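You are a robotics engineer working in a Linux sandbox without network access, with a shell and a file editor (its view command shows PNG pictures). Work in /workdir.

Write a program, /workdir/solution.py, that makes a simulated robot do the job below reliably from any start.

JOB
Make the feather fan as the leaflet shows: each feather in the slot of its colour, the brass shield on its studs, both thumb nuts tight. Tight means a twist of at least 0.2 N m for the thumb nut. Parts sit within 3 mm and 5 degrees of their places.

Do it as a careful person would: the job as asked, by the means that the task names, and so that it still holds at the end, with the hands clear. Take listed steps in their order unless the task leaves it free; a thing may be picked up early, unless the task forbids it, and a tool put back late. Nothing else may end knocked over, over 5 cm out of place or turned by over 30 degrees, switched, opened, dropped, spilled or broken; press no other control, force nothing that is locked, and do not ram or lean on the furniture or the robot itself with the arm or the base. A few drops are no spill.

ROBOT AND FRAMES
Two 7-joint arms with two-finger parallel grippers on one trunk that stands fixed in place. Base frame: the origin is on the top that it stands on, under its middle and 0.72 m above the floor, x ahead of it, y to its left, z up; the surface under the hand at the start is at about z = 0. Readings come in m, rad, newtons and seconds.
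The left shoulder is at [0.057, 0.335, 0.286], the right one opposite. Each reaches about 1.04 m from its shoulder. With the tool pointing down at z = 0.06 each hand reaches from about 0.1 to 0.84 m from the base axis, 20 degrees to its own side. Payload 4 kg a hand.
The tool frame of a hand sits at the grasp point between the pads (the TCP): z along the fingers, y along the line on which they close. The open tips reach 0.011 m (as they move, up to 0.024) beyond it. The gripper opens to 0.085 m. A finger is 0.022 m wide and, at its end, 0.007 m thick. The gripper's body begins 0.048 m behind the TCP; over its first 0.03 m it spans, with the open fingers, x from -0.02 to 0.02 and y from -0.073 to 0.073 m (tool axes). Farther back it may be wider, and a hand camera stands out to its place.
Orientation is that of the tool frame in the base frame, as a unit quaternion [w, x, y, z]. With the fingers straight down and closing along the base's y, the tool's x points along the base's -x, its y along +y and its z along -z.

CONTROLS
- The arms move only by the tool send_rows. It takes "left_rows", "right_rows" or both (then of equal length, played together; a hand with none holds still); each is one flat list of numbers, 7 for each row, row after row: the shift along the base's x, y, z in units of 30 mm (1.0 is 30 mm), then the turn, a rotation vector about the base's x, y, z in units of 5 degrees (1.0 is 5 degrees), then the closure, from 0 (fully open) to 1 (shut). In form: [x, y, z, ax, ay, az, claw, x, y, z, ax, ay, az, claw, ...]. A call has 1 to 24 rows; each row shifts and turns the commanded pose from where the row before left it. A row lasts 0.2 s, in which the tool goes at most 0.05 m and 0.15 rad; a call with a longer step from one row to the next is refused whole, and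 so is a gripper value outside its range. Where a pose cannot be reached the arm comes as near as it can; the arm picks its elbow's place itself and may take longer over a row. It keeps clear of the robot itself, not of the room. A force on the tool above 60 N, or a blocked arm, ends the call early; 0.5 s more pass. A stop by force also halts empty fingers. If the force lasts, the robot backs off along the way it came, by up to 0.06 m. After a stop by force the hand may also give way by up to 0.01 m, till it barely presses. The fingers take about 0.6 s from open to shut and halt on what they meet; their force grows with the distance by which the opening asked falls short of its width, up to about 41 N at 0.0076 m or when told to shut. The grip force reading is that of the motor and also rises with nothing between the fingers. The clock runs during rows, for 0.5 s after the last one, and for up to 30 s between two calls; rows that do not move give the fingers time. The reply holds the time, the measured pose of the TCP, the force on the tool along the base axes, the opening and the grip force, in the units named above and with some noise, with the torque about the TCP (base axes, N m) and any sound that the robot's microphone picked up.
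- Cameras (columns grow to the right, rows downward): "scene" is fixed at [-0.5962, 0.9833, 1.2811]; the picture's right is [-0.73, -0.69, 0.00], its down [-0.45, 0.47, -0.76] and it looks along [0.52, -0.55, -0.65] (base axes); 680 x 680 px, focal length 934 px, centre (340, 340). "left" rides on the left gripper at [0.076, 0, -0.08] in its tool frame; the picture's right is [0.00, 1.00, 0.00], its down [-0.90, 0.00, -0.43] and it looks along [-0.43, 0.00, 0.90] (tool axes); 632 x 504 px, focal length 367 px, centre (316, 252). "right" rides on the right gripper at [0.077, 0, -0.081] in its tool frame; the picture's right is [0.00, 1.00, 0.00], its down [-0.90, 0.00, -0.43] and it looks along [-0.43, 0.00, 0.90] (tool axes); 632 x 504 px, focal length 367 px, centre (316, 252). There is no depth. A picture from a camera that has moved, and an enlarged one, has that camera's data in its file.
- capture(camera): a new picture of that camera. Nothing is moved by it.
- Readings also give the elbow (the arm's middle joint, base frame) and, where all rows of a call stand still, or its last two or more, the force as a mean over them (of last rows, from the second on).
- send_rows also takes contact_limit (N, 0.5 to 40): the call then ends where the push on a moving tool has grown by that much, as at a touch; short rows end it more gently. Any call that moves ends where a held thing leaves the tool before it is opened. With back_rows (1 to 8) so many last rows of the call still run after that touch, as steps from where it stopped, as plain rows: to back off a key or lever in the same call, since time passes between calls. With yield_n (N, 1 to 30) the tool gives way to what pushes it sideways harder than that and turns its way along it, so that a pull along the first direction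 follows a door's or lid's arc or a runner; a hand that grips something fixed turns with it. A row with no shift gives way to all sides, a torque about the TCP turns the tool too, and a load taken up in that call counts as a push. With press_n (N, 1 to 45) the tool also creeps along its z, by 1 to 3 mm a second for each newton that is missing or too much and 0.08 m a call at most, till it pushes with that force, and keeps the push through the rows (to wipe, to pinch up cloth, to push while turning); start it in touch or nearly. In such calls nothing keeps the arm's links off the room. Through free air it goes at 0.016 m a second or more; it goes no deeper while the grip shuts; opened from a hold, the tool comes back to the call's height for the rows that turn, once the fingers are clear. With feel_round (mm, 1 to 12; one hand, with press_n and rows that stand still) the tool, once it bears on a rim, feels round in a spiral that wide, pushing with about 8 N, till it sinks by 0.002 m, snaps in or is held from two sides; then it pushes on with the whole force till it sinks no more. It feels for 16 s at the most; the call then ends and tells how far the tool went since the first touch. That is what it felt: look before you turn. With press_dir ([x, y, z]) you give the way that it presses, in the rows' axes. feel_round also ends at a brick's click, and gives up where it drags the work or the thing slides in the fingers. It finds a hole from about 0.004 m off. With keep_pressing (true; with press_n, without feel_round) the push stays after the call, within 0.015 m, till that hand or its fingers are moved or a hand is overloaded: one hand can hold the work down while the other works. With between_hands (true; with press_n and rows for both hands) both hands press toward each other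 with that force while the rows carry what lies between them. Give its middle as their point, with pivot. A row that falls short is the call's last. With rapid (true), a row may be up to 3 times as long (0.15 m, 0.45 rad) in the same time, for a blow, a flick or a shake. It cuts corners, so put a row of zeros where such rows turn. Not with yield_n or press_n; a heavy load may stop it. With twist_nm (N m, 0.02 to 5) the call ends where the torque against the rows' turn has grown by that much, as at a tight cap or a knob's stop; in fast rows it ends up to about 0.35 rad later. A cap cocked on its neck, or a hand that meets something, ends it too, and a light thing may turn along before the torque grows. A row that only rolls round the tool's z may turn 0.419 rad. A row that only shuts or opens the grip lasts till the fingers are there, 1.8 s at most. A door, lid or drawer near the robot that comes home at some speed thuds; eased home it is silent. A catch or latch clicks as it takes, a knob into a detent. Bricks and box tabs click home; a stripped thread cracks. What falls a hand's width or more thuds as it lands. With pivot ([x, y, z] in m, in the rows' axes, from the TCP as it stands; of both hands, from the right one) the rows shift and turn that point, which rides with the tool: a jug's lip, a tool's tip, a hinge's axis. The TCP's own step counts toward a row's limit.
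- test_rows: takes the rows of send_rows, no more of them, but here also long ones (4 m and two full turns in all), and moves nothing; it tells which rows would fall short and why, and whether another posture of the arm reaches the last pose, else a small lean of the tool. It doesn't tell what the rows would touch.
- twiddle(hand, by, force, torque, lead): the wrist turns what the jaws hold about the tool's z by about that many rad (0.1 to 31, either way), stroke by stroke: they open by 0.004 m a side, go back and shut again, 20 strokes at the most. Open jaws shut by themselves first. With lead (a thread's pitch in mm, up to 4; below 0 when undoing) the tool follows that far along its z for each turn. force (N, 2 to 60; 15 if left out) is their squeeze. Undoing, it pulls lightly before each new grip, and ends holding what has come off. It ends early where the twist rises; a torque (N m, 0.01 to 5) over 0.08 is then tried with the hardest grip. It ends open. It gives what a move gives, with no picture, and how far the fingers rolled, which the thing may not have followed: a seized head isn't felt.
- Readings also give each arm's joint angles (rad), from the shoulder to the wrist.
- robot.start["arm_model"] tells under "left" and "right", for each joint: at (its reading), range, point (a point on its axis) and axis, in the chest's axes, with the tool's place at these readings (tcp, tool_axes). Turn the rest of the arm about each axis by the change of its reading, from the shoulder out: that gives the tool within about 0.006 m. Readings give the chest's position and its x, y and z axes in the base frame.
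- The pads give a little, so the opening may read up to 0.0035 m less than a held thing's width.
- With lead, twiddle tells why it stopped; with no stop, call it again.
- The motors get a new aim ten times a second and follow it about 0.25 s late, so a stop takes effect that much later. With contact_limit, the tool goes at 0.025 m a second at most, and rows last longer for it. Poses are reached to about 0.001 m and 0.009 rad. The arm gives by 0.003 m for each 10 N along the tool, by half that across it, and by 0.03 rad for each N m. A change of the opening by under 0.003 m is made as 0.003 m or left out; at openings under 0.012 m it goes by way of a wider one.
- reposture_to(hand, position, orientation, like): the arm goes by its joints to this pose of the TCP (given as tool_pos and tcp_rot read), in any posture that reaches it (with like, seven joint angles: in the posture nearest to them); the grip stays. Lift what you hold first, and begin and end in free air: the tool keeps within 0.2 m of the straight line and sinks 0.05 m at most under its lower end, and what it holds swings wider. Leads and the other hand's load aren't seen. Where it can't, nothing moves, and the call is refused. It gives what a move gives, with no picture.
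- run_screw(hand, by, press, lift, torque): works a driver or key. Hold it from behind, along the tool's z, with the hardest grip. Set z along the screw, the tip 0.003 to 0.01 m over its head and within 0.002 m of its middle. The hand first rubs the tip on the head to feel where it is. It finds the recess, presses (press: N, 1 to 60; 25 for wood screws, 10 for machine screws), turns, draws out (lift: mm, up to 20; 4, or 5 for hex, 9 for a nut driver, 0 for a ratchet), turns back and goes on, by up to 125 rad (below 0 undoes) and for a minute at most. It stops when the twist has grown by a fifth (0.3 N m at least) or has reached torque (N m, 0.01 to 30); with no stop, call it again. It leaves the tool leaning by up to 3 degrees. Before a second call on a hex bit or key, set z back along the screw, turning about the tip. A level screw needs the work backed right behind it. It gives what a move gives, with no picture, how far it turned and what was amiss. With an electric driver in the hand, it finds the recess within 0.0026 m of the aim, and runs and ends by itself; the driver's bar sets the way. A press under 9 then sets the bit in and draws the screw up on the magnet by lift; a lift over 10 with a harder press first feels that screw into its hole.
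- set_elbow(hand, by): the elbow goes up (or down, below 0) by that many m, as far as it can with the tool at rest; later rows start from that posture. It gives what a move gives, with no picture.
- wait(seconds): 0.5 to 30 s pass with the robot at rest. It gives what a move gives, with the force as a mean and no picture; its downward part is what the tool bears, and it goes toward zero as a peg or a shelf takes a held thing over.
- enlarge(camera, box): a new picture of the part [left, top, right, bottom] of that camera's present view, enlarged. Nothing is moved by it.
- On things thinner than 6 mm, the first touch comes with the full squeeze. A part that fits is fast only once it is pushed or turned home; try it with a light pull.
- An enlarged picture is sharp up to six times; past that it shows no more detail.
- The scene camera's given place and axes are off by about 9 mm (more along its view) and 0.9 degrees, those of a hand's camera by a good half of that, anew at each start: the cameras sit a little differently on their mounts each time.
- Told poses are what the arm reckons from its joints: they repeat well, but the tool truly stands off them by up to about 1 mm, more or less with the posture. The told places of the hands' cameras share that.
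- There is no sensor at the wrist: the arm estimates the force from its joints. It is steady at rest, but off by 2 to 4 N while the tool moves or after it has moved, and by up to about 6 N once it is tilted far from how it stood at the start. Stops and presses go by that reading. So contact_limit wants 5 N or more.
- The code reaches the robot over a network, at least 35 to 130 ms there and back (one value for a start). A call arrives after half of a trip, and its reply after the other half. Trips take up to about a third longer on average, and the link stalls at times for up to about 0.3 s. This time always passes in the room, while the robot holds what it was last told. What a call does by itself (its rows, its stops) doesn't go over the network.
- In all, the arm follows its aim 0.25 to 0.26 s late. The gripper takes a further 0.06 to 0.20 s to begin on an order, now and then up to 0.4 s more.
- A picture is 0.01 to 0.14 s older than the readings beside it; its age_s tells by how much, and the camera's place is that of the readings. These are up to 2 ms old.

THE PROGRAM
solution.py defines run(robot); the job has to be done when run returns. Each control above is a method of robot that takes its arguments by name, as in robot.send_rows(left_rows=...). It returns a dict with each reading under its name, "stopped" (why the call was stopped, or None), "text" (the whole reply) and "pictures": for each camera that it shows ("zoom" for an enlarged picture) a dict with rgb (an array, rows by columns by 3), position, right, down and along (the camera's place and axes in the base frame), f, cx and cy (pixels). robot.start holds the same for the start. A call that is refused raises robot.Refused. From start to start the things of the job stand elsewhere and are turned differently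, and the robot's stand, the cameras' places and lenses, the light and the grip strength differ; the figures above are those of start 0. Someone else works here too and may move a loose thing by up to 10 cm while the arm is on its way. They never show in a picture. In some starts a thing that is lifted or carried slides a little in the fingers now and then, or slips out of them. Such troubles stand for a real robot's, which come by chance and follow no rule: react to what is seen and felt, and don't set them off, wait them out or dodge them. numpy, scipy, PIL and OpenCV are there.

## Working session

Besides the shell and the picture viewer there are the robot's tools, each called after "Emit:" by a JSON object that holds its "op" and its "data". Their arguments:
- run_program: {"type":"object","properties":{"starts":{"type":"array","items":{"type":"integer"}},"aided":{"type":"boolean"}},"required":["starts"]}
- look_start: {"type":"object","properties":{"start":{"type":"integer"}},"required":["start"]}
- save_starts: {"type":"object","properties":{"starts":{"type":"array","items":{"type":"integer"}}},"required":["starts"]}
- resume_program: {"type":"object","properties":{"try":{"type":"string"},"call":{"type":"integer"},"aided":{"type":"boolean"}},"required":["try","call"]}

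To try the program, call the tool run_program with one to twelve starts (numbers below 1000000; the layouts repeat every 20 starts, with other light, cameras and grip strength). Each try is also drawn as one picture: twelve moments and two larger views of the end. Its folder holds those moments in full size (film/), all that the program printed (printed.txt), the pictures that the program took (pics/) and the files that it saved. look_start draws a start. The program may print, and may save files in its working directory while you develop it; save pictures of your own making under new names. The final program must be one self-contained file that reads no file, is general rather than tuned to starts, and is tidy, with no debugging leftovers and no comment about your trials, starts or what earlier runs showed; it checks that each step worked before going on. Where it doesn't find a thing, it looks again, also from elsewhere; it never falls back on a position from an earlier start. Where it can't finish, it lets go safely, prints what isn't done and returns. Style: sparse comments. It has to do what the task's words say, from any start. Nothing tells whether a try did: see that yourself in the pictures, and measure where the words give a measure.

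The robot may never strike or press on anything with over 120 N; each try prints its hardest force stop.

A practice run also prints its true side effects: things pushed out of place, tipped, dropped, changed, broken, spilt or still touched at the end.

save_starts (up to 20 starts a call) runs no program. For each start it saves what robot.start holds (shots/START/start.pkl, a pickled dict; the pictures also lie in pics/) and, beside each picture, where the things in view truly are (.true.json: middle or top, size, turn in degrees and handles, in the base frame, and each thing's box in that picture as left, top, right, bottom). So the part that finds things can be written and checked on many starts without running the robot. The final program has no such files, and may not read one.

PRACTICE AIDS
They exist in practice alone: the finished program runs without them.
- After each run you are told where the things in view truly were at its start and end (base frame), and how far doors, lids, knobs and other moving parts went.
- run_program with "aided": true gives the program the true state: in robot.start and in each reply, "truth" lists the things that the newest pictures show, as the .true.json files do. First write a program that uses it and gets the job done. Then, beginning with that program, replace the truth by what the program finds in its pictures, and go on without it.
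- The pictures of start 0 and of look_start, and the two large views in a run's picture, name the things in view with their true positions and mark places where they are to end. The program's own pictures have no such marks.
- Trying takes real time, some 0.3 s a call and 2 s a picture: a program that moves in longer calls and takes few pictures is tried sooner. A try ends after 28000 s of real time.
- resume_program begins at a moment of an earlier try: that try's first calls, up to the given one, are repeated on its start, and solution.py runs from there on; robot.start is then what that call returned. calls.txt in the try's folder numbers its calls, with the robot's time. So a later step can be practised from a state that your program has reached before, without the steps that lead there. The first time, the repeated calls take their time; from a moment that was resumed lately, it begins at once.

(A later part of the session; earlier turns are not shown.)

```bash
cd /workdir/dev; cat v2.py; cat j0.py
```

```text
# ---- how the parts look

def fingers(opening):
    return [Solid(box(*b)) for b in hand_boxes(opening)[:10] + [-.0007, .0007]]


def vane_edge(colour, margin=0.):
    t, half = np.array([(0, 2.5), (.25, 10), (.4, 14), (.55, 16.2), (.67, 16.6), (.8, 15), (.9, 12), (.97, 8), (1, 3)]).T
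    return np.array([[0, side * (h / 1000 + margin), z] for side in (-1, 1)
                     for h, z in zip(half, .028 + t * (LENGTH[colour] - .028))])


COLLAR_AXIS = np.linspace((0, 0, .007), (0, 0, .022), 3)


def feather_probes(colour):
    edge, outside, collar = vane_edge(colour), vane_edge(colour, .006), COLLAR_AXIS
    return [(np.vstack([collar[:1], edge[[1, 10, 2, 11, 3, 12, 4, 13, 6, 15]] * [1, .55, 1]]), colour, .6), (collar, colour, .4),
            (np.r_[outside[1:8:2], outside[10:17:2], [[0, 0, LENGTH[colour] + .007]]], colour, -.5),
            (np.r_[ring(.012, .012, 4), ring(.012, .03, 4)][1::2], colour, -.3), (-collar[:2], 'white', .2)]


DOTS = [mark(on_arch(x - .007, angle, .0752), lathe((.0032, 0)), colour) for x, row in ROWS for angle, colour in row.items()]
DOT_CENTRES = np.array([dot.points.mean(0) for dot in DOTS])
MOUTH = box((-.0032, .0032), (-.0042, .0042), [0])
ARCH_MARKS = DOTS + [mark(on_arch(x, angle), MOUTH, 'dark') for x, row in ROWS for angle in row]
FOOT_PROBES = [(np.array([m.points.mean(0) for m in ARCH_MARKS if m.paint == paint]), paint, weight)
               for paint, weight in dict(green=.2, blue=.2, yellow=.2, red=.2, dark=.2).items()]
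FOOT_PROBES += [(points + [.014, 0, 0], paint, -weight) for points, paint, weight in FOOT_PROBES]
HOLE_MARKS = 2 * [mark(np.eye(4), .94 * MOUTH, None)] + [mark(np.eye(4), box((-.0128, .0128), (-.06, .06), [0]), 'wood')]
RIM = np.vstack([np.linspace(MOUTH[a], MOUTH[b], 4, endpoint=False) for a, b in ((0, 1), (1, 3), (3, 2), (2, 0))])
HOLE_PROBES = [(np.vstack([.4 * RIM, .75 * RIM]), 'shade', 1), (np.vstack([1.2 * RIM, 1.45 * RIM]), 'shade', -1)]
RACK_PROBES = HOLE_PROBES + [(box((-.01, .01), (-.015, .015), [0]), 'wood', .3), (box((-.016, .016), [0], [0]), 'wood', -.3)]

STUD_LOOK = [Solid(lathe((.003, 0), (.003, .015), (.0023, .016)) + stud, 'brass') for stud in STUDS]

TANG_FACES = facets(np.vstack([box((-.00253, .00253), (-.00353, .00353), (.0039 - TANG, .003)),
                               box((-.0011, .0011), (-.0019, .0019), [-TANG])]), 'grey')
COLLAR = {c: Solid(lathe((.004, .0025), (.006, .00465), (.006, .0255), (.0028, .03)), c) for c in LENGTH}
VANE = {c: Solid(np.vstack([vane_edge(c) + side * .0004 * X for side in (-1, 1)]), c) for c in LENGTH}


def feather_look(colour):
    return TANG_FACES + [COLLAR[colour], COLLAR[colour], VANE[colour]]


SHIELD_LOOK = [Solid(box((-.0197, .032), (-.082, .082), (0, .0025)), 'brass'),
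               Solid([[x, .0463 * np.cos(a), .0026 + .0463 * np.sin(a)] for x in (.029, .032)
                      for a in np.linspace(0, np.pi, 17)], 'brass'),
               Solid(lathe((.009, .009), (.009, .019), (.0063, .022)), 'brass')]
SHIELD_LOOK += [mark(shift(-.006, y, .0025), lathe((.0037, 0)), None) for y in STUDS[:, 1]]
SHIELD_PROBES = [(box((-.015, .005, .024), (-.077, -.04, .04, .077), [.0025]), 'brass', 1),
                 (box([-.026], (-.07, -.03, .03, .07), [0]), 'brass', -.3), (box([.039], (-.07, .07), [0]), 'brass', -.2),
                 (box((-.01, .02), (-.089, .089), [0]), 'brass', -.3), (box([-.006], STUDS[:, 1], [.002]), 'brass', -.2)]
NUT_LOOK = [Solid(lathe((.0123, 0), (.0128, -.001), (.0128, -.008), (.0123, -.009)), 'brass'),
            mark(np.eye(4), lathe((.0123, 0)), 'brass'), mark(np.eye(4), lathe((.0033, 0)), 'dark')]
NUT_PROBES = [(ring(.008), 'brass', .7), (np.zeros((1, 3)), 'dark', .3), (ring(.021, -.004), 'brass', -.6)]
YAWS = [turn(Z, a) for a in range(0, 360, 4)]


def find_foot(pictures, area):
    blue = FOOT_PROBES[1][0][0]
    poses = spread_out(spots(pictures, 'blue', .008, area, [blue[2]], 600, .002), YAWS, blue)
    return search(pictures, FOOT_PROBES, poses, (1.5, 1.5, 1.5, 0, 0, 2), 1)


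def find_hole(pictures, pose):
    poses = np.array([pose @ shift(x, y) for x, y in product(np.linspace(-.006, .006, 13), repeat=2)])
    return search(pictures, HOLE_PROBES, poses, (.5, .5, 0, 0, 0, 0), 1)[0][1]


def find_standing(pictures, area, colour):
    probes = [(np.linspace((0, 0, .008), (0, 0, .024), 3), colour, .7), (ring(.0095), 'wood', .3), (ring(.012, .02), colour, -.4)]
    poses = spread_out(spots(pictures, colour, .012, area, [RACK + .018], 3000, .002), [np.eye(4)], .018 * Z)
    return search(pictures, probes, poses, (1, 1, 0, 0, 0, 0), 4)


def find_feather(pictures, area, colour):
    turns = [yaw @ turn(Y, lean) @ turn(Z, roll) for yaw in YAWS[::2]
             for lean, roll in ((55, 0), (75, 0), (90, 0), (110, 0), (75, 90), (95, 90))]
    places = spots(pictures, colour, .025, area, BOARD + np.array([.003, .025, .05, .08]), 600, .005)
    poses = spread_out(places, turns, .65 * LENGTH[colour] * Z)
    return search(pictures, feather_probes(colour), poses[poses[:, 2, 3] > 0], (3, 3, 4, 3, 4, 10), 6)


def find_shield(pictures, area):
    places = spots(pictures, 'brass', .04, area, BOARD + np.array([.0025, .0105, .025]), 2000, .006)
    return search(pictures, SHIELD_PROBES, spread_out(places, YAWS, np.array([0, .04, .0025])), (3, 3, 2, 2, 2, 2), 2)


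def find_nuts(pictures, area):
    places = spots(pictures, 'brass', .022, area, NUT_HEIGHT + np.array([0, BOARD, MARBLE]), 6000, .0025)
    return search(pictures, NUT_PROBES, spread_out(places, [np.eye(4)], .008 * X), (1, 1, 1, 0, 0, 0), 4)


Brass = namedtuple('Brass', 'name number shape look find width rest')
SHIELD = Brass('shield', 1, SHIELD_SHAPE, SHIELD_LOOK, find_shield, .018, shift(z=.001))
NUT = Brass('thumb nut', 2, NUT_SHAPE, NUT_LOOK, find_nuts, .0254, shift(z=NUT_HEIGHT + .001))


def viewpoint(target, heading, tilt, distance):
    return shift(*target) @ pointing(heading, tilt) @ frame(CAMERA[:3, :3]) @ shift(z=-distance) @ inv(CAMERA)


def around(point, reach):
    return point[:2] - reach, point[:2] + reach


class Cameras:
    """The hands' cameras; mount is how far each truly sits off its told place."""

    def __init__(self, rig):
        self.rig, self.mount, self.cast = rig, dict.fromkeys(HANDS, np.eye(4)), {}

    def take(self, hand, at, size, masks=10):
        robot, tool = self.rig.robot, self.rig.pose(hand)
        lens = robot.start['pictures'][hand]
        whole, local = np.array(lens['rgb'].shape[1::-1]), apply(inv(tool @ CAMERA @ self.mount[hand]), at)
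        half = whole / 2 * max(lens['f'] * size / abs(local[2]) / whole[0], 1 / 6)
        if half[0] < .45 * whole[0]:
            middle = np.clip(lens['f'] * local[:2] / local[2] + [lens['cx'], lens['cy']], half, whole - half)
            reply = robot.enlarge(camera=hand, box=np.r_[middle - half, middle + half].astype(int).tolist())
        else:
            reply = robot.capture(camera=hand)
        data, = reply['pictures'].values()
        if hand not in self.cast:
            self.cast[hand] = colour_cast(data['rgb'])
        return Picture(data, hand, self.mount[hand], self.cast[hand]).hide(fingers(self.rig.opening(hand))[:masks], tool)

    def calibrate(self, hand, sightings, foot):
        """Fits the camera's mount and the foot's place to pictures of the coloured dots from several sides."""
        moved = lambda v: foot @ nudge([*v[6:8], 0, 0, 0, v[8]])

        def errors(v):
            for picture, _ in sightings:
                picture.pose = picture.told @ nudge(v)
            off = [(picture.project(apply(moved(v), DOT_CENTRES)) - dots) / picture.f for picture, dots in sightings]
            return np.r_[250 * np.ravel(off), 30 * v[:3], 20 * v[3:6]]

        best = least_squares(errors, np.zeros(9), x_scale=.01)
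        if len(sightings) < 3 or best.fun.std() > .5:
            raise Mishap(f'the {hand} camera has no good views of the foot')
        self.mount[hand] = nudge(best.x)
        return moved(best.x)


# ---- the order of the moves

class Planner:
    """Finds which feather goes where next, with which hand and grasp. The feathers keep the way they face;
    one that no hand can carry straight to its slot rests in an empty rack hole and is taken anew."""

    def __init__(self, rig, fixed, parked):
        self.rig, self.parked, self.large = rig, parked, fixed[fixed[:, 3] > .02]
        self.fixed = np.vstack([fixed] + [rig.body(h, parked[h])[:6] for h in HANDS])
        self.gap, self.reach = cache(self.gap), cache(self.reach)

    def gap(self, socket, grasp, opening, other, colour):
        off, over, home, back = feather_path(socket.pose, feather_grasp(*grasp))
        if other is None:
            world = self.fixed
        elif other is socket:
            vane = placed(socket.pose, FEATHER[colour][FEATHER[colour][:, 2] > .04])
            return hand_gap(home, .0116, vane, BOARD)[0] + .001
        elif norm(other.pose[:3, 3] - socket.pose[:3, 3]) > .25:
            return 1
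        else:
            world = placed(other.feather_pose(), FEATHER[colour])
        return min(hand_gap([home, back, off], opening, world, BOARD).min(),
                   hand_gap([over, (over + home) / 2], .012, world, BOARD).min())

    def reach(self, socket, grasp, hand):
        world = np.vstack([self.large, self.rig.body(OTHER[hand], self.parked[OTHER[hand]])])
        return self.rig.postures(hand, feather_path(socket.pose, feather_grasp(*grasp)), world)[1].max(initial=0)

    def best_grasp(self, source, target, filled):
        others = [(None, None)] + [(s, c) for s, c in filled.items() if s is not source]
        best = np.inf, None
        for rank, grasp in enumerate(GRASPS):
            if rank * .01 > best[0]:
                break
            gap = self.gap(source, grasp, 0, source, filled[source])
            for socket, opening in ((source, GRASP_OPENING), (target, RELEASE_OPENING)):
                for other, colour in others:
                    if gap > -.002:
                        gap = min(gap, self.gap(socket, grasp, opening, other, colour))
            for hand in HANDS:
                grade = min(1, (gap + .002) / .004)
                for socket in (source, target):
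                    if grade > 0:
                        grade = min(grade, self.reach(socket, grasp, hand))
                if grade > 0:
                    best = min(best, (rank * .01 + 8 * (1 - grade) ** 2, (hand, grasp)))
        return best

    def plan(self, holes, row, slots):
        order = count()
        heap, seen = [(0, 0, 0, {s: s.holds for s in holes + slots if s.holds}, [], ())], set()
        while heap:
            guess, _, cost, filled, moves, legs = heappop(heap)
            if len(legs) > 1:
                source, target = legs[:2]
                extra, way = self.best_grasp(source, target, filled)
                if way:
                    filled = {target if s is source else s: colour for s, colour in filled.items()}
                    heappush(heap, (guess + extra, -next(order), cost + extra, filled, moves + [legs[:2] + way], legs[1:]))
            elif frozenset(filled.items()) not in seen:
                seen.add(frozenset(filled.items()))
                empty = [s for s in row if s not in filled]
                if not empty:
                    return moves
                for source, slot in product(holes, empty):
                    if filled.get(source) == slot.colour:
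                        for legs in [(source, slot)] + [(source, rest, slot) for rest in holes if rest not in filled]:
                            paid = cost + len(legs) - 1
                            heappush(heap, (paid + 1.1 * len(empty), -next(order), paid, filled, moves, legs))
        raise Mishap('no way to bring the remaining feathers to their slots')
```

```bash
cd /workdir/dev; sed -n 1,330p j1.py
```

```text
# ---- the job

WORKPLACE = np.array([[.1, -.55], [.55, .55]])
OVERVIEWS = [(np.array([.33, y, 0]), .15) for y in (-.27, .27)]
PARKING = {hand: shift(.34, .52 * SIDE[hand], .34) @ pointing(-90 * SIDE[hand], 25) for hand in HANDS}
TRIAL_OFFSETS = .001 * np.array([(0, 0), (1.8, 0), (-1.8, 0), (3.6, 0), (-3.6, 0), (0, 2), (0, -2)])


def level(T, height):
    return shift(*T[:2, 3], height) @ turn(Z, np.degrees(np.arctan2(T[1, 0], T[0, 0])))


class Job:
    def __init__(self, robot):
        self.rig = Rig(robot)
        self.cameras = Cameras(self.rig)
        self.rows = [[Socket(on_arch(x, angle), colour, angle) for angle, colour in row.items()] for x, row in ROWS]
        self.slots, self.holes = sum(self.rows, []), []
        self.foot, self.surveyed = np.eye(4), False
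        self.loose, self.fitted = {SHIELD.name: [], NUT.name: []}, []
        self.hand = self.bound_for = self.started = self.last_place = None
        self.parked = {}
        for hand in HANDS:
            q, grade = self.rig.postures(hand, [PARKING[hand]], self.fixed())
            elbow = self.rig.arms[hand].forward(q)[1][:, 3, 2]
            self.parked[hand] = q[np.argmax(3 * grade + 2 * elbow - .1 * np.abs(q[:, [0, 2]]).sum(1))]

    # -- room to move

    def far(self):
        return max(s.pose[0, 3] for s in self.holes + self.slots) + .15 if self.surveyed else WORKPLACE[1, 0]

    def fixed(self):
        """All but the feathers. A ramp stands for whatever lies beyond the parts, a slab for what is not yet seen."""
        far = self.far()
        ramp = [rod((far + .17 * t, -.6, .265 * t), (far + .17 * t, .6, .265 * t), .025, 36) for t in np.linspace(0, 1, 10)]
        if not self.surveyed:
            return np.vstack([MAST, slab((.2, far), WORKPLACE[:, 1], .19, .04)] + ramp)
        parts = [(self.foot, FOOT_SHAPE)] + [(hole.pose, RACK_SHAPE) for hole in self.holes]
        parts += [(T, kind.shape) for kind in (SHIELD, NUT) for T in self.loose[kind.name]]
        parts += [(self.foot @ T, kind.shape) for kind, T in self.fitted]
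        return np.vstack([MAST] + ramp + [placed(T, shape) for T, shape in parts])

    def standing(self):
        return [s for s in self.holes + self.slots if s.holds]

    def world(self):
        return np.vstack([self.fixed()] + [placed(s.feather_pose(), FEATHER[s.holds]) for s in self.standing()])

    def grade(self, hand, path, opening, world, floor=BOARD):
        """1 if the hand can follow the path with room to spare, 0 if not at all."""
        bodies = {h: self.rig.body(h, self.parked[h]) for h in HANDS}
        near = np.vstack([world] + [body[:6] for body in bodies.values()])
        room = (hand_gap(path, opening, near, floor).min() + .002) / .004
        if room <= 0:
            return 0
        large = np.vstack([world[world[:, 3] > .02], bodies[OTHER[hand]]])
        return min(room, self.rig.postures(hand, path, large)[1].max(initial=0))

    def park(self, hand):
        if norm(self.rig.pose(hand) - PARKING[hand]) > .05:
            self.rig.travel(hand, [PARKING[hand]], self.world())

    def go(self, hand, path, opening=None, then=None):
        self.park(OTHER[hand])
        self.hand = hand
        if opening:
            self.rig.open(hand, opening)
        self.rig.travel(hand, path, self.world(), then)

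    # -- looking

    def look(self, hand, at, size):
        picture = self.cameras.take(hand, at, size)
        for socket in self.standing():
            picture.hide([COLLAR[socket.holds], VANE[socket.holds]], socket.feather_pose())
        return picture

    def views(self, hand, places, size):
        for target, *view in places:
            try:
                self.go(hand, [viewpoint(target, *view)])
            except Mishap:
                continue
            yield self.look(hand, target, size)

    def look_over(self, centre, reach):
        """Pictures of the table round a point, from above and aslant."""
        places = [(centre + side * reach * Y, 0, -22, .36) for side in (-1, 1)]
        places += [(centre, heading, 0, .38) for heading in (0, -60, 60, -120, 120)]
        return list(islice(self.views(HANDS[int(centre[1] < 0)], places, 1), 3))

    def searches(self):
        """Pictures from ever other places, beginning where the last part was handled."""
        first = [] if self.last_place is None else [(np.r_[np.clip(self.last_place[:2], *WORKPLACE), 0], .08)]
        for centre, reach in first + OVERVIEWS:
            pictures = self.look_over(centre, reach)
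            if pictures:
                yield pictures, np.minimum(around(centre, .2 + reach), (self.far(), np.inf))

    def sight_dots(self, picture, area):
        fits = [align([picture], DOTS, T, (1.5, 1.5, 4, 1, 1, 1), T @ shift(*DOT_CENTRES.mean(0)))
                for score, T in find_foot([picture], area) if score > .4]
        return fits[0] if fits else (None, 0)

    def move_foot(self, pose):
        for slot in self.slots:
            slot.pose = pose @ inv(self.foot) @ slot.pose
        self.foot = pose

    def follow_foot(self):
        centre = self.foot[:3, 3]
        places = [(centre, *view, .36) for view in ((0, 0), (0, -22), (-45, 0), (45, 0))]
        for picture in self.views(HANDS[int(centre[1] > 0)], places, .45):
            pose, seen = self.sight_dots(picture, around(centre, .2))
            if seen > .35:
                if norm(apply(pose, DOT_CENTRES) - apply(self.foot, DOT_CENTRES), axis=1).max() > .004:
                    change = level(pose, 0) @ inv(self.foot)
                    self.move_foot(level(pose, 0))
                    self.follow_board(change)
                return

    def follow_board(self, change):
        """Sees whether the board, with its racks and loose parts, has moved along with the foot."""
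        pictures = [picture for overview in OVERVIEWS for picture in self.look_over(*overview)]
        probes = [(np.vstack([apply(hole.pose, points) for hole in self.holes]), *rest) for points, *rest in RACK_PROBES]
        change = search(pictures, probes, np.array([np.eye(4), change]), (1, 1, 0, 0, 0, .2), 1)[0][1]
        for hole in self.holes:
            hole.pose = change @ hole.pose
        self.loose = {name: [change @ T for T in poses] for name, poses in self.loose.items()}

    def survey(self):
        self.holes, self.loose = [], {SHIELD.name: [], NUT.name: []}
        pictures = [picture for centre, reach in OVERVIEWS for picture in self.look_over(centre, reach)]
        foot, seen = best_of(self.sight_dots(picture, WORKPLACE) for picture in pictures)
        if seen < .3:
            raise Mishap('the foot is not in sight')
        self.move_foot(level(foot, 0))
        for hand in HANDS:
            top, sightings = apply(self.foot, DOT_CENTRES.mean(0)), []
            places = [(top, *view, .27) for view in ((0, -22), (0, 12), (-50, 0), (50, 0), (-90, 0), (90, 0))]
            for picture in self.views(hand, places, .22):
                pose, seen = self.sight_dots(picture, around(top, .08))
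                if seen > .3:
                    sightings.append((picture, picture.project(apply(pose, DOT_CENTRES))))
                if len(sightings) == 4:
                    break
            self.move_foot(self.cameras.calibrate(hand, sightings, self.foot))
        for picture in pictures:
            picture.pose = picture.told @ self.cameras.mount[picture.hand]
        for colour, n in Counter(slot.colour for slot in self.slots).items():
            found = [T for score, T in find_standing(pictures, WORKPLACE, colour)[:n] if score > .65]
            self.holes += [Socket(T, holds=colour) for T in found]
            for picture, T in product(pictures, found):
                picture.hide([VANE[colour]], T)
        if len(self.holes) < len(self.slots) / 2:
            raise Mishap('the racks are not in sight')
        places = np.array([hole.pose[:3, 3] for hole in self.holes])
        steps = places[np.argsort(norm(places[:, None] - places, axis=2))[:, 1]] - places
        across = np.median(steps * np.sign(steps @ self.foot[:3, 1])[:, None], 0)
        for hole in self.holes:
            hole.pose = hole.pose @ turn(Z, np.degrees(np.arctan2(-across[0], across[1])))
        for kind in (SHIELD, NUT):
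            self.seek(kind, pictures, WORKPLACE)
        self.surveyed = True

    def refit(self, picture, look, spread):
        """Corrects where the hand's load sits between the fingers."""
        load, tool = self.rig.load[picture.hand], self.rig.pose(picture.hand)
        load.pose = inv(tool) @ align([picture], look, tool @ load.pose, spread, tool @ PADS)[0]

    def held(self, hand):
        return self.rig.pose(hand) @ self.rig.load[hand].pose

    # -- feathers

    def fill(self, row):
        while missing := Counter(slot.colour for slot in self.slots) - Counter(s.holds for s in self.standing()):
            self.recover(next(iter(missing)))
        for source, target, hand, grasp in Planner(self.rig, self.fixed(), self.parked).plan(self.holes, row, self.slots):
            self.transfer(source, target, hand, feather_grasp(*grasp))

    def transfer(self, source, target, hand, grasp):
        colour, (off, over, home, back) = source.holds, feather_path(source.pose, grasp)
        self.go(hand, [off, back, home, over], GRASP_OPENING, feather_path(target.pose, grasp))
        source.holds, self.bound_for = None, target
        pose = self.sight_collar(hand, colour, source.pose, (1, 1, 4) if source.colour else (3, 3, .5))
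        if not source.colour:
            source.pose = level(pose, RACK)
        self.draw(hand, colour, pose, grasp)
        self.deliver(hand, colour, target, grasp)

    def sight_collar(self, hand, colour, pose, spread):
        picture = self.look(hand, apply(pose, .015 * Z), .09)
        pose, seen = align([picture], [COLLAR[colour]], pose, (*spread, 0, 0, 0))
        if seen < .1 or seen + share([picture], apply(pose, COLLAR_AXIS), colour) / 2 < .3:
            raise Mishap(f'the {colour} feather is not where it should be')
        return pose

    def seize_feather(self, hand, colour, pose):
        x, y, _ = pose[:3, :3].T @ self.rig.pose(hand)[:3, 2]
        rest = shift(-.06, 0, .004) @ turn(Y, 75) @ shift(z=TANG) @ turn(Z, -np.degrees(np.arctan2(y, x)))
        self.rig.seize(hand, pose, FEATHER[colour], .0117, rest).colour = colour

    def draw(self, hand, colour, pose, grasp):
        rig, (off, _, home, back) = self.rig, feather_path(pose, grasp)
        rig.open(hand, GRASP_OPENING)
        rig.glide(hand, back, home, step=.01)
        self.seize_feather(hand, colour, pose)
        try:
            rig.glide(hand, pose @ shift(z=.035) @ grasp, step=.008)
        except Mishap:
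            rig.load[hand] = None
            rig.glide(hand, home, step=.003, contact_limit=6)
            raise
        rig.glide(hand, off, step=.012)

    def deliver(self, hand, colour, socket, grasp):
        rig = self.rig
        self.go(hand, feather_path(socket.pose, grasp))
        for _ in range(3):
            try:
                seat = self.insert(hand, colour, socket)
            except Mishap:
                rig.glide(hand, shift(*.05 * socket.pose[:3, 2]) @ rig.pose(hand), step=.008)
                raise
            rig.open(hand, RELEASE_OPENING)
            rig.glide(hand, rig.pose(hand) @ shift(z=-.028), feather_path(seat, grasp)[0], step=.008)
            pose = self.sight_collar(hand, colour, Socket(seat, angle=socket.angle).feather_pose(), (.7, .7, 4))
            if (inv(seat) @ pose)[2, 3] < .002:
                socket.holds = colour
                return
            self.draw(hand, colour, pose, grasp)
        raise Mishap(f'the {colour} feather does not stay down')

    def insert(self, hand, colour, socket):
        rig, load, seat = self.rig, self.rig.load[hand], socket.pose
        height = lambda: (inv(seat) @ self.held(hand))[2, 3]
        gripped, first_miss = self.sight_tang(hand, colour, load.pose), 0
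        x, y, _ = seat[:3, :3].T @ rig.pose(hand)[:3, 2]
        ahead = unit(np.array([x, y, 0]))
        for far, aside in TRIAL_OFFSETS:
            offset = far * np.sign(first_miss) * ahead + aside * np.cross(Z, ahead)
            tool = lambda u: seat @ shift(*offset + u * Z) @ inv(load.pose)
            rig.glide(hand, tool(TANG + .006), step=.012)
            self.sight_tang(hand, colour, gripped)
            if socket.colour and hand_gap(feather_path(seat, inv(load.pose))[1:], .012, self.world(), BOARD).min() < -.0035:
                raise Mishap(f'the {colour} feather has turned too far in the fingers')
            seat = self.sight_socket(hand, colour, socket)
            rig.glide(hand, tool(TANG + .003))
            entered = rig.glide(hand, tool(TANG - .007), step=.0012, contact_limit=10)
            if entered:
                rig.glide(hand, tool(-.003), step=.003, contact_limit=9)
                if height() > .002:
                    self.rock(hand, seat)
                    rig.glide(hand, shift(*-(height() + .003) * seat[:3, 2]) @ rig.pose(hand), step=.003, contact_limit=15)
                if height() < .003:
                    return seat
            # A tip that touches early lies farther along the camera's line of sight than it seemed.
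            first_miss = first_miss or TANG - .001 - height()
            rig.glide(hand, shift(*(TANG + .005 - height()) * seat[:3, 2]) @ rig.pose(hand), step=.008)
            if entered:
                gripped = self.sight_tang(hand, colour, gripped, (-.001, -.006))
        raise Mishap(f'the {colour} feather does not go in')

    def rock(self, hand, seat):
        """Frees a jammed tang by leaning to and fro about the slot's mouth under a light push."""
        tool, mouth = self.rig.pose(hand), shift(*seat[:3, 3])
        leans = [mouth @ turn(tool[:3, 1], angle) @ inv(mouth) @ tool for angle in (3.5, -3.5, 2, 0)]
        self.rig.glide(hand, *leans, step=.0007, press_n=9, press_dir=(-seat[:3, 2]).tolist())

    def sight_tang(self, hand, colour, gripped, slides=(.002, .007)):
        """Finds how the feather sits between the fingers; it may have slid and turned since it sat as gripped."""
        tool, look = self.rig.pose(hand), TANG_FACES + 2 * [COLLAR[colour]]
        picture = self.cameras.take(hand, apply(self.held(hand), -.003 * Z), .075, masks=2)
        fit = lambda pose, spread=(1.2, 1, 1.2, 1.5, 2.5, 1.5): align([picture], look, pose, spread, tool @ PADS)
        slips = [fit(tool @ PADS @ turn(Y, lean) @ inv(PADS) @ gripped @ shift(z=-slide), (2, 1, 2, 2, 4, 2))
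                 for lean, slide in product((-7, 0, 7, 14), slides)]
        (steady, seen), (slipped, better) = fit(tool @ gripped), fit(best_of(slips)[0])
        self.rig.load[hand].pose = inv(tool) @ (slipped if better > seen + .07 else steady)
        return self.rig.load[hand].pose

    def sight_socket(self, hand, colour, socket):
        picture = self.look(hand, socket.pose[:3, 3], .11)
        picture.hide(TANG_FACES + [COLLAR[colour], VANE[colour]], self.held(hand))
        if socket.colour:
            foot, seen = align([picture], ARCH_MARKS, self.foot, (1.3, 1.3, .6, 0, 0, 0))
            seat = foot @ inv(self.foot) @ socket.pose
        else:
            seat, seen = align([picture], HOLE_MARKS, find_hole([picture], socket.pose), (.6, .6, .5, 0, 0, 0))
        if seen < .15:
            raise Mishap('the slot is not where it was')
        return seat

    def recover(self, colour):
        """Finds a feather that is in none of the known places, and gets it into a hole or its slot."""
        for pictures, area in self.searches():
            fit = lambda T: align(pictures, feather_look(colour), T, (3, 3, 3, 3, 3, 12), T @ shift(z=.03))
            empty = [s for s in self.holes + self.slots if not s.holds and s.colour in (None, colour)]
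            for score, T in find_standing(pictures, area, colour) if len(self.holes) < len(self.slots) else ():
                if score > .6 and all(norm(T[:3, 3] - hole.pose[:3, 3]) > .03 for hole in self.holes):
                    empty.append(Socket(frame(self.holes[0].pose[:3, :3], T[:3, 3])))
            for socket in empty:
                if rate(pictures, feather_probes(colour), [socket.feather_pose()])[0] > .35:
                    pose, seen = fit(socket.feather_pose())
                    if seen > .2 and norm(apply(inv(socket.pose) @ pose, .015 * Z)[:2]) < .007:
                        return self.adopt(socket, colour)
            lying = [fit(T) for score, T in find_feather(pictures, area, colour) if score > .5 and T[0, 3] < self.far() - .02]
            for pose, _ in sorted(lying, key=lambda found: -found[1])[:3]:
                pose, seen = self.examine(colour, pose)
                if seen > .3:
                    return self.pick_up(colour, pose)
        raise Mishap(f'a {colour} feather is not to be found')

    def adopt(self, socket, colour):
        socket.holds = colour
        if socket.colour:
            filled = {s: s.holds for s in self.standing()}
            way = Planner(self.rig, self.fixed(), self.parked).best_grasp(socket, socket, filled)[1]
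            if way:
                self.transfer(socket, socket, way[0], feather_grasp(*way[1]))
        elif socket not in self.holes:
            self.holes.append(socket)

    def examine(self, colour, pose):
        middle = apply(pose, .05 * Z)
        places = [(middle, *view, .32) for view in ((0, -22), (-60, 5), (60, 5), (0, 10), (-120, 0), (120, 0))]
        pictures = list(islice(self.views(HANDS[int(middle[1] < 0)], places, .3), 3))
```

```bash
cd /workdir/dev; sed -n 331,700p j1.py; cat log.py; cat start.py; cat e22.py
```

```text
        if len(pictures) < 2:
            return pose, 0
        pose = search(pictures, feather_probes(colour), pose[None], (3, 3, 4, 3, 4, 15), 1)[0][1]
        for spread in ((3, 3, 3, 3, 3, 12), (1.5, 1.5, 1.5, 1.5, 1.5, 6)):
            pose, seen = align(pictures, feather_look(colour), pose, spread, pose @ shift(z=.03))
        return pose, seen

    def pick_up(self, colour, pose):
        """Takes a lying feather to an empty socket or, if no grasp serves for both, to a better place to lie."""
        rig, world = self.rig, self.world()
        floor = BOARD if apply(pose, .015 * Z)[2] > BOARD + .002 else 0
        sockets = [hole for hole in self.holes if not hole.holds]
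        sockets += [s for s in [self.bound_for] if s and s.colour == colour and not s.holds]
        approach = lambda T: [shift(z=.06) @ T @ shift(z=-.04), T @ shift(z=-.025), T]
        ways = []
        for tilt, heading, hand in product((30, 38, 45, 60, 90), range(0, 360, 15), HANDS):
            grasp = feather_grasp(heading, tilt, .005 / np.sin(np.radians(tilt)))
            if (pose @ grasp)[2, 2] < -.3 and (grade := self.grade(hand, approach(pose @ grasp), .018, world, floor)) > .1:
                ways.append((.3 * grade, hand, grasp, None, np.eye(4)))
                for socket, flip in product(sockets if tilt <= 45 else (), (np.eye(4), turn(Z, 180))):
                    both = min(grade, self.grade(hand, feather_path(socket.pose, flip @ grasp), RELEASE_OPENING, world))
                    ways.append((both + .3 * grade - .2 * bool(socket.colour), hand, grasp, socket, flip))
                    if both == grade:
                        break
        if not ways:
            raise Mishap(f'the {colour} feather lies out of reach')
        _, hand, grasp, socket, flip = max(ways, key=lambda way: way[0] + .05 * rig.random.random())
        self.go(hand, approach(pose @ grasp), GRASP_OPENING)
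        picture = self.look(hand, apply(pose, .02 * Z), .12)
        pose, _ = align([picture], feather_look(colour), pose, (1.5, 1.5, 1.5, 1, 1, 2), pose @ shift(z=.03))
        off, near, home = approach(pose @ grasp)
        rig.glide(hand, near, step=.01)
        if not rig.glide(hand, home, step=.002, contact_limit=5):
            rig.glide(hand, shift(z=.001) @ rig.pose(hand))
        self.seize_feather(hand, colour, pose @ inv(flip))
        rig.glide(hand, shift(z=.07) @ rig.pose(hand), step=.008)
        if socket:
            self.deliver(hand, colour, socket, flip @ grasp)
        else:
            self.let_go()

    # -- shield and nuts

    def seek(self, kind, pictures, area):
        for score, pose in kind.find(pictures, area):
            known = [(other, T) for other in (SHIELD, NUT) for T in self.loose[other.name]]
            known += [(other, self.foot @ T) for other, T in self.fitted if other is kind]
            gaps = [ball_gap(pose[None, None, :3, 3], 0, placed(T, other.shape))[0] for other, T in known]
            if score > .7 and min(gaps, default=1) > .008 and sum(other is kind for other, _ in known) < kind.number:
                pose, seen = align(pictures, kind.look, pose, (2, 2, 2, 1, 1, 1))
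                if seen > .3:
                    self.loose[kind.name].append(level(pose, pose[2, 3]) if pose[2, 2] > .995 else pose)

    def fetch(self, kind, grasps, placing):
        """Picks up a loose part with the hand and grasp that also suit the path placing(grasp)."""
        rig, known = self.rig, self.loose[kind.name]
        for pictures, area in () if known else self.searches():
            self.seek(kind, pictures, area)
            if known:
                break
        if not known:
            raise Mishap(f'a {kind.name} is not to be found')
        pose, world = known[0], self.world()
        inward = .06 * (self.foot[:2, 3] - pose[:2, 3]) / max(norm(self.foot[:2, 3] - pose[:2, 3]), .2)
        approach = lambda T: [shift(*inward, .09) @ T, shift(z=.03) @ T, T]
        floor = min(BOARD, (pose @ inv(kind.rest))[2, 3] + .002)
        ways = []
        for hand, grasp in product(HANDS, grasps):
            grade = self.grade(hand, approach(pose @ grasp), BRASS_OPENING, world, floor)
            ways.append((grade and min(grade, self.grade(hand, placing(grasp), BRASS_OPENING, world)), hand, grasp))
        grade, hand, grasp = max(ways, key=lambda way: round(way[0], 1))
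        if not grade:
            raise Mishap(f'the {kind.name} lies out of reach')
        self.go(hand, approach(pose @ grasp), .06, placing(grasp))
        known.pop(0)
        for leg, spread in ((1, (3, 3, 1, .5, .5, 2)), (2, (1.5, 1.5, .7, .5, .5, 1))):
            picture = self.look(hand, pose[:3, 3], .08 + 2 * np.abs(kind.shape[:, 1]).max())
            pose, seen = align([picture], kind.look, pose, spread)
            if seen < .3:
                raise Mishap(f'the {kind.name} is not where it was')
            rig.open(hand, (.06, BRASS_OPENING)[leg - 1])
            rig.glide(hand, approach(pose @ grasp)[leg], step=.005, contact_limit=10)
        rig.seize(hand, pose, kind.shape, kind.width, kind.rest)
        rig.glide(hand, *approach(pose @ grasp)[1::-1], step=.01)
        return hand, grasp

    def sight_studs(self, picture, kind, studs):
        picture.hide(kind.look, self.held(picture.hand))
        foot, seen = align([picture], studs, self.foot, (1.2, 1.2, .3, 0, 0, .3))
        return foot if seen > .2 else self.foot

    def feel_round(self, hand):
        self.rig.send(hand, [np.zeros(6)] * 2, press_n=8, feel_round=4, press_dir=[0, 0, -1])

    def fit_shield(self):
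        rig, seat = self.rig, self.foot @ SHIELD_SEAT
        placing = lambda grasp: [shift(z=z) @ seat @ grasp for z in (.06, .02, 0)]
        grasps = [shield_grasp(heading, tilt) for tilt in (8, 0, 16) for heading in (-15, 15, -30, 30, -45, 45, -75, 75)]
        hand, grasp = self.fetch(SHIELD, grasps, placing)
        self.go(hand, placing(grasp))
        load = rig.load[hand]
        for x, y in TRIAL_OFFSETS[[0, 0, 1, 2, 5, 6]] / 2:
            tool = lambda z: seat @ shift(x, y, z) @ inv(load.pose)
            picture = self.look(hand, self.held(hand)[:3, 3], 1)
            for spread in ((2, .7, 2, 2, 5, 5), (1, .5, 1, 1, 2, 1)):
                self.refit(picture, SHIELD_LOOK, spread)
            seat = self.sight_studs(picture, SHIELD, STUD_LOOK) @ SHIELD_SEAT
            rig.glide(hand, tool(.022), step=.01)
            self.refit(self.look(hand, self.held(hand)[:3, 3], 1), SHIELD_LOOK, (1, .5, 1, 1, 2, 1))
            rig.glide(hand, tool(.02))
            if not rig.glide(hand, tool(.011), step=.001, contact_limit=6):
                self.feel_round(hand)
            if self.held(hand)[2, 3] < STUD_TOP - .003:
                rig.glide(hand, shift(z=MARBLE - .002 - self.held(hand)[2, 3]) @ rig.pose(hand), step=.002, contact_limit=7)
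            if self.held(hand)[2, 3] < MARBLE + .004:
                break
            rig.glide(hand, shift(z=MARBLE + .06 - self.held(hand)[2, 3]) @ rig.pose(hand), step=.008)
        else:
            raise Mishap('the shield does not go onto its studs')
        rig.open(hand, BRASS_OPENING)
        rig.glide(hand, shift(z=.05) @ rig.pose(hand), step=.01)
        pose, seen = align([self.look(hand, seat[:3, 3], 1)], SHIELD_LOOK, seat, (1, 1, 2.5, 1.5, 1.5, .7))
        if seen < .25 or np.abs(apply(pose, SHIELD_SHAPE[:, :3]) - apply(seat, SHIELD_SHAPE[:, :3])).mean(0).max() > .0045:
            raise Mishap('the shield does not lie flat on the foot')
        self.fitted.append((SHIELD, inv(self.foot) @ seat))

    def stroke(self, axis):
        """Tool poses: standing off a stud, then the start, the middle and the end of one turning stroke."""
        poses = [level(axis, NUT_SEAT + .001) @ nut_grasp(heading, .0075) for heading in (40, 0, -40)]
        return [shift(-.01, 0, .045) @ poses[0]] + poses

    def sight_nut(self, hand, axis):
        """How far the nut on this stud still stands above the shield."""
        picture = self.look(hand, level(axis, NUT_SEAT)[:3, 3], .07)
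        fits = [align([picture], NUT_LOOK, level(axis, NUT_SEAT + gap), (.5, .5, 2, 0, 0, 0)) for gap in (0, .003, .006)]
        pose, seen = best_of(fits)
        if seen < .2:
            raise Mishap('the thumb nut is not on its stud')
        return pose[2, 3] - NUT_SEAT

    def start_nut(self, n):
        rig, axis = self.rig, self.foot @ shift(*STUDS[n])
        grasps = [nut_grasp(heading, .009) for heading in (30, -30, 60, -60, 0, 90, -90, 135, -135, 180)]
        hand, _ = self.fetch(NUT, grasps, lambda grasp: self.stroke(axis))
        load = rig.load[hand]
        self.go(hand, self.stroke(axis))
        for x, y in TRIAL_OFFSETS[[0, 0, 1, 2, 5, 6]]:
            picture = self.look(hand, self.held(hand)[:3, 3] - .015 * Z, .1)
            self.refit(picture, NUT_LOOK, (2, .5, 2, .5, 4, 0))
            axis = self.sight_studs(picture, NUT, STUD_LOOK[n:n + 1]) @ shift(*STUDS[n])
            above = frame(self.held(hand)[:3, :3], axis[:3, 3] + (x, y, 0))
            rig.glide(hand, level(above, STUD_TOP + NUT_HEIGHT + .003) @ inv(load.pose), step=.01)
            if not rig.glide(hand, level(above, STUD_TOP + NUT_HEIGHT - .006) @ inv(load.pose), step=.001, contact_limit=6):
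                self.feel_round(hand)
            if self.held(hand)[2, 3] < STUD_TOP + NUT_HEIGHT - .004:
                break
            rig.glide(hand, self.stroke(axis)[0], step=.008)
        else:
            raise Mishap('the thumb nut does not go onto its stud')
        axis = frame(self.foot[:3, :3], self.held(hand)[:3, 3])
        rig.open(hand, .034)
        rig.glide(hand, shift(z=.015) @ rig.pose(hand), self.stroke(axis)[0], step=.01)
        gap = self.sight_nut(hand, axis)
        if gap > .0105:
            raise Mishap('the thumb nut stays on top of its stud')
        self.fitted.append((NUT, inv(self.foot) @ level(axis, NUT_SEAT + .006)))
        self.started = hand, gap

    def tighten(self):
        """Turns the nut that was put on last until it has come down and stops the twist, stroke after stroke."""
        rig, (hand, first), axis = self.rig, self.started, self.foot @ self.fitted[-1][1]
        off, *stroke = path = self.stroke(axis)
        strokes = stops = 0
        for _ in range(8):
            self.go(hand, path, .034)
            down = self.sight_nut(hand, axis) < max(.003, first - .003)
            if stops > 2 and (down or strokes > 22) or down and strokes > 39:
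                return
            rig.glide(hand, shift(z=.015) @ stroke[0], stroke[0], step=.01)
            for _ in range(8):
                strokes += 1
                stopped = not rig.glide(hand, *stroke[1:], opening=0, twist_nm=.45)
                rig.glide(hand, stroke[0], opening=.034)
                stops += stopped
                if stopped and stops > 2:
                    break
            rig.glide(hand, shift(z=.015) @ stroke[0], off, step=.01)
        raise Mishap('the thumb nut does not come down tight')

    # -- when a step goes wrong

    def let_go(self):
        """Sets down what the working hand holds, and draws the hand back."""
        rig, hand = self.rig, self.hand
        if hand is None:
            return
        load = rig.load[hand]
        if load and load.colour and load.width > .01:
            self.shelve(hand, load)
        if rig.load[hand] and load.width > .001:
            self.set_down(hand, load)
        self.last_place = rig.pose(hand)[:3, 3]
        if not rig.asked[hand]:
            rig.open(hand, max(rig.opening(hand) + .006, RELEASE_OPENING))
        if self.last_place[2] < .2:
            back = rig.pose(hand) @ shift(z=-.03)
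            rig.glide(hand, back, shift(z=.03) @ back, step=.006, contact_limit=10)
        self.hand = None

    def shelve(self, hand, load):
        colour, load.colour, grasp, world = load.colour, None, inv(load.pose), self.world()
        for hole in sorted(self.holes, key=lambda hole: norm((hole.pose - self.held(hand))[:3, 3])):
            if not hole.holds and self.grade(hand, feather_path(hole.pose, grasp), RELEASE_OPENING, world) > .1:
                return self.deliver(hand, colour, hole, grasp)

    def set_down(self, hand, load):
        world = self.world()
        poses = np.array([shift(*self.foot[:2, 3] + (x, y), BOARD) @ turn(Z, yaw) @ load.rest
                          for yaw, x, y in product((180, 135, 225, 90, 270, 0), np.arange(-.06, .1, .04), np.arange(-.36, .37, .04))])
        lying = (load.shape[::3, :3] @ poses[:, :3, :3].transpose(0, 2, 1) + poses[:, None, :3, 3]) * [1, 1, 0] + .02 * Z
        room = ball_gap(lying, 0, world) - np.linspace(0, .02, len(poses))
        for pose in poses[np.argsort(-room - .004 * self.rig.random.random(len(room)))[:80]]:
            path = [shift(z=z) @ pose @ inv(load.pose) for z in (.08, 0)]
            if self.grade(hand, path, load.width + .006, world) > .6:
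                self.go(hand, path)
                self.rig.glide(hand, path[1], step=.004, contact_limit=6)
                return
        raise Mishap('there is no room to set the part down')

    def persist(self, step, *arguments):
        for attempt in range(8):
            try:
                if attempt:
                    self.let_go()
                    if self.surveyed:
                        self.follow_foot()
                step(*arguments)
                return True
            except (Mishap, self.rig.robot.Refused) as mishap:
                print(mishap)
        return False

    def withdraw(self):
        self.let_go()
        for hand in HANDS:
            self.park(hand)


def run(robot):
    job = Job(robot)
    steps = [('finding the parts', job.survey),
             ('the long feathers', job.fill, job.rows[0]),
             ('the short feathers', job.fill, job.rows[1]),
             ('the shield', job.fit_shield),
             ('putting on the first thumb nut', job.start_nut, 0),
             ('tightening the first thumb nut', job.tighten),
             ('putting on the second thumb nut', job.start_nut, 1),
             ('tightening the second thumb nut', job.tighten)]
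    while steps and job.persist(*steps[0][1:]):
        steps.pop(0)
    job.persist(job.withdraw)
    print('Not done: ' + ', '.join(step[0] for step in steps) if steps else 'The fan is finished.')


# ======== dev only
import pickle, time, sys, os, traceback
np.set_printoptions(precision=1, suppress=True, linewidth=220)
LOG=open('log.txt','w',buffering=1); T0=time.time(); DEV=dict(n=0,truth=[],job=None,calls=0)
def clock(): return DEV['job'].rig.state['clock'] if DEV['job'] else 0
import builtins
def log(*a): builtins.print('%6.1f'%clock(),*a,file=LOG)
def vec(T): return np.r_[T[:3,3]*1000,np.degrees(Rot.from_matrix(T[:3,:3]).as_rotvec())]
def callers():
    f=sys._getframe(2); out=[]
    while f and len(out)<2:
        if not f.f_code.co_name.startswith(('<','w_')): out.append(f.f_code.co_name)
        f=f.f_back
    return '<'.join(out)
_align=align
def align(pictures,solids,pose,spread,pivot=None,trust=.3):
    out,seen=_align(pictures,solids,pose,spread,pivot,trust); who=callers(); DEV['n']+=1
    P=pose if pivot is None else pivot
    if who.startswith('sight_tang') and spread[0]==2: DEV['n']-=1; return out,seen
    log('   align %d'%DEV['n'],who,'%.2f'%seen,vec(inv(P)@out@inv(pose)@P))
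    ps=[dict(jpg=cv2.imencode('.jpg',np.uint8(np.clip(p.rgb*220,0,255)),[1,96])[1],clear=cv2.imencode('.png',p.clear)[1],pose=p.pose,told=p.told,f=p.f,centre=p.centre,hand=p.hand) for p in pictures]
    pickle.dump(dict(ps=ps,solids=[(s.points,s.paint,s.facing) for s in solids],pose=pose,spread=spread,pivot=pivot,out=out,seen=seen,who=who,truth=DEV['truth']),open('a%04d.pkl'%DEV['n'],'wb'))
    return out,seen
_search=search
def search(pictures,probes,poses,spread,n):
    r=_search(pictures,probes,poses,spread,n); log('   search',callers(),probes[0][1],[('%.2f'%s,*vec(T)[:3].round().astype(int).tolist()) for s,T in r]); return r
_share=share
def share(pictures,points,paint):
    r=_share(pictures,points,paint)
    if np.ndim(r)==0: log('   share %.2f'%r,paint)
    return r
class Spy:
    def __init__(s,r): s.r=r; s.start=r.start; s.Refused=r.Refused
    def __getattr__(s,name):
        def w_call(**k):
            DEV['calls']+=1
            try: r=getattr(s.r,name)(**k)
            except s.r.Refused as e:
                log('   REFUSED',name,e,np.round(k.get('like',0),2).tolist(),DEV['job'].rig.joints(k['hand']).round(2).tolist() if 'hand' in k else ''); raise
            if r.get('pictures') and r.get('truth'): DEV['truth']=r['truth']
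            if r.get('stopped'):
                h=k.get('hand') or ('left' if 'left_rows' in k else 'right')
                log('   stop',{a:b for a,b in k.items() if a in('contact_limit','twist_nm','feel_round')},r['stopped'][:18 if 'contact_limit' in k else 90],'F',r[h+'_force'],'o',r[h+'_opening'])
            return r
        return w_call
def wrap(cls,name,before=None,after=None):
    f=getattr(cls,name)
    def w_f(self,*a,**k):
        if before: before(self,*a,**k)
        try: r=f(self,*a,**k)
        except Mishap as e:
            if not getattr(e,'told',0): e.told=1; log('MISHAP',name,e,[self.rig.opening(h) for h in HANDS] if hasattr(self,'rig') else '')
            raise
        if after: after(self,r,*a,**k)
        return r
    setattr(cls,name,w_f)
def where(s): return s.angle if s.colour else (s.pose[:2,3]*1000).round().tolist()
def off_truth(colour,T):
    c=apply(T,[0,0,(LENGTH[colour]-TANG)/2]); ts=[t for t in DEV['truth'] if t['name']==colour+' feather']
    if not ts: return 'unseen'
    t=min(ts,key=lambda t:norm(t['centre']-c)); return 'true-est %s yaw %s tilt %s'%(T[:3,:3].T@(t['centre']-c)*1000,t.get('yaw'),t.get('tilt'))
def gr(G): z=G[:3,2]; return int(round(np.degrees(np.arctan2(z[1],z[0])))),int(round(np.degrees(np.arccos(-z[2]))))
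wrap(Job,'transfer',lambda j,s,t,h,g:log('##',s.holds,where(s),'->',where(t),h,gr(g),'call',DEV['calls'],'real %d'%(time.time()-T0)))
wrap(Job,'sight_socket',None,lambda j,r,h,c,s:log('   held',off_truth(c,j.held(h)),'o',j.rig.opening(h)))
wrap(Job,'insert',None,lambda j,r,h,c,s:log('   IN u=%.1f'%((inv(r)@j.held(h))[2,3]*1000)))
wrap(Job,'deliver',None,lambda j,r,h,c,s,g:log('   DONE',off_truth(c,s.pose)))
wrap(Job,'survey',None,lambda j,r:log('SURVEY foot',vec(j.foot),[vec(j.cameras.mount[h]) for h in HANDS],[(s.holds,*where(s)) for s in j.holes],vec(j.holes[0].pose),{k:[vec(T) for T in v] for k,v in j.loose.items()}))
wrap(Job,'examine',None,lambda j,r,c,p:log('   examined',vec(r[0]),off_truth(c,r[0])))
wrap(Job,'seize_feather',None,lambda j,r,h,c,p:log('   seized',h,gr(inv(j.rig.load[h].pose)),j.rig.opening(h),j.rig.state[h+'_grasp_force']))
wrap(Job,'fetch',None,lambda j,r,k,*a:log('   fetched',k.name,r[0],gr(r[1]),j.rig.opening(r[0])))
wrap(Job,'sight_nut',None,lambda j,r,h,a:log('   nut gap %.1f'%(r*1000),[(t['centre'],t.get('yaw'),t.get('tilt')) for t in DEV['truth'] if 'nut' in t['name'] and norm(t['centre'][:2]-a[:2,3])<.03]))
wrap(Job,'feel_round',None,lambda j,r,h:log('   felt',vec(j.held(h))))
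wrap(Job,'rock',lambda j,h,s:log('   rock from %.1f'%((inv(s)@j.held(h))[2,3]*1000)),lambda j,r,h,s:log('   rocked to %.1f'%((inv(s)@j.held(h))[2,3]*1000),j.rig.state[h+'_force']))
for nm in 'recover pick_up adopt let_go set_down follow_foot follow_board shelve fit_shield start_nut tighten fill'.split():
    wrap(Job,nm,lambda j,*a,nm=nm:log('#',nm,'call',DEV['calls'],'real %d'%(time.time()-T0)))
for nm in 'draw sight_collar go'.split(): wrap(Job,nm)
_route=Rig.route
def w_route(self,hand,goal,world):
    r=_route(self,hand,goal,world)
    if self.load[hand] or r is None:
        qs=None if r is None else np.vstack([self.joints(hand),r])
        if r is None: log('   route',hand,None); return r
        P=np.vstack([self.arms[hand].forward(np.linspace(a,b,12))[0][:,:3,3] for a,b in zip(qs,qs[1:])])
        log('   route',hand,len(r),'%.2f m'%norm(np.diff(P,axis=0),axis=1).sum(),'%.1f rad'%np.abs(np.diff(qs,axis=0)).max(1).sum(),'x %.2f-%.2f z<%.2f'%(P[:,0].min(),P[:,0].max(),P[:,2].max()),'q6 %.1f %.1f'%(qs[0,5],qs[-1,5]))
    return r
Rig.route=w_route
_init=Job.__init__
def w_init(self,robot): _init(self,robot); DEV['job']=self
Job.__init__=w_init
_run=run
def final(robot):
    j=DEV['job']; truth={}
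    for cam in ('scene',)+HANDS:
        for t in robot.capture(camera=cam).get('truth') or []: truth[t['name'],tuple(t['centre'])]=t
    DEV['truth']=list(truth.values())
    for s in j.slots: log('END',s.angle,s.colour,off_truth(s.colour,s.pose))
    log('END',[(t['name'],t['centre'],t.get('yaw'),t.get('tilt')) for t in truth.values() if 'feather' not in t['name'] or 'leaflet' in t['name']])
def run(robot):
    log(os.getcwd()); robot=Spy(robot)
    try: (globals().get('experiment') or _run)(robot); final(robot)
    except Exception: log(traceback.format_exc()); print(traceback.format_exc()[-400:])
    log('real %d'%(time.time()-T0))
_print=print
def print(*a):
    (log if isinstance(a[0],Exception) else _print)(*a)
START=int(os.getcwd().split('_start')[-1]) if '_start' in os.getcwd() else 0
RNG=np.random.default_rng(START); DROP=dict(p=0,at=None,last=False,left=99)
_travel=Rig.travel; _rep=Rig.reposture; _route2=Rig.route
def d_route(self,hand,goal,world):
    r=_route2(self,hand,goal,world); who=sys._getframe(3).f_code.co_name
    if r is not None and self.load[hand] and DROP['left']>0 and self.load[hand].width>.01 and not DROP.get('calm') and RNG.random()<DROP['p']:
        qs=np.vstack([self.joints(hand),r]); Q=np.vstack([np.linspace(a,b,20)[1:] for a,b in zip(qs,qs[1:])]); P=self.arms[hand].forward(Q)[0][:,:3,3]
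        s=np.r_[0,np.cumsum(norm(np.diff(P,axis=0),axis=1))]; k=int(np.searchsorted(s,RNG.uniform(-.1,1.1)*s[-1]).clip(0,len(s)-1))
        DROP['left']-=1; DROP['at']=Q[k]; return list(r[:k//19])+[Q[k]]
    return r
def d_rep(self,hand,q,splits=2):
    ok=_rep(self,hand,q,splits)
    if DROP['at'] is not None and q is not None and np.allclose(q,DROP['at']):
        DROP['at']=None; DROP['calm']=True; log('@@ FORCED DROP at',vec(self.pose(hand)@self.load[hand].pose))
        self.robot.send_rows(**{hand+'_rows':[0,0,0,0,0,0,.5]}); r=self.robot.send_rows(**{hand+'_rows':[0,0,0,0,0,0,.5]*4+[0,0,0,0,0,0,1]})
        self.take_in(r)
    return ok
Rig.route=d_route; Rig.reposture=d_rep
def calm(*a): DROP['calm']=False
wrap(Job,'transfer',calm); wrap(Job,'fetch',None,calm)
def odd(j,r):
    truth={}
    for cam in ('scene',)+HANDS:
        for t in j.rig.robot.capture(camera=cam).get('truth') or []: truth[t['name'],tuple(t['centre'])]=t
    known=[apply(s.feather_pose(),[0,0,(LENGTH[s.holds]-TANG)/2]) for s in j.standing()]
    log('   ODD',[(t['name'],t['centre'],t.get('yaw'),t.get('tilt')) for t in truth.values() if ('feather' in t['name'] and 'leaf' not in t['name'] and min([norm(k-t['centre']) for k in known]+[1])>.012) or (START>50 and t['name'] in('brass shield','thumb nut')) or ('marble' in t['name'] and norm(np.array(t['centre'][:2])-[.31,.085])>.002)])
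wrap(Job,'follow_foot',None,odd)
def experiment(robot):
    job=Job(robot); ok=job.persist(job.survey)
    if START<=50:
        DROP.update(p=.3); ok=ok and job.persist(job.fill,job.rows[0]) and job.persist(job.fill,job.rows[1])
    else:
        for step in ((job.fit_shield,),(job.start_nut,0),(job.start_nut,1)):
            DROP.update(p=1,left=2); ok=ok and job.persist(*step)
    job.persist(job.withdraw); print('ok',ok)
```

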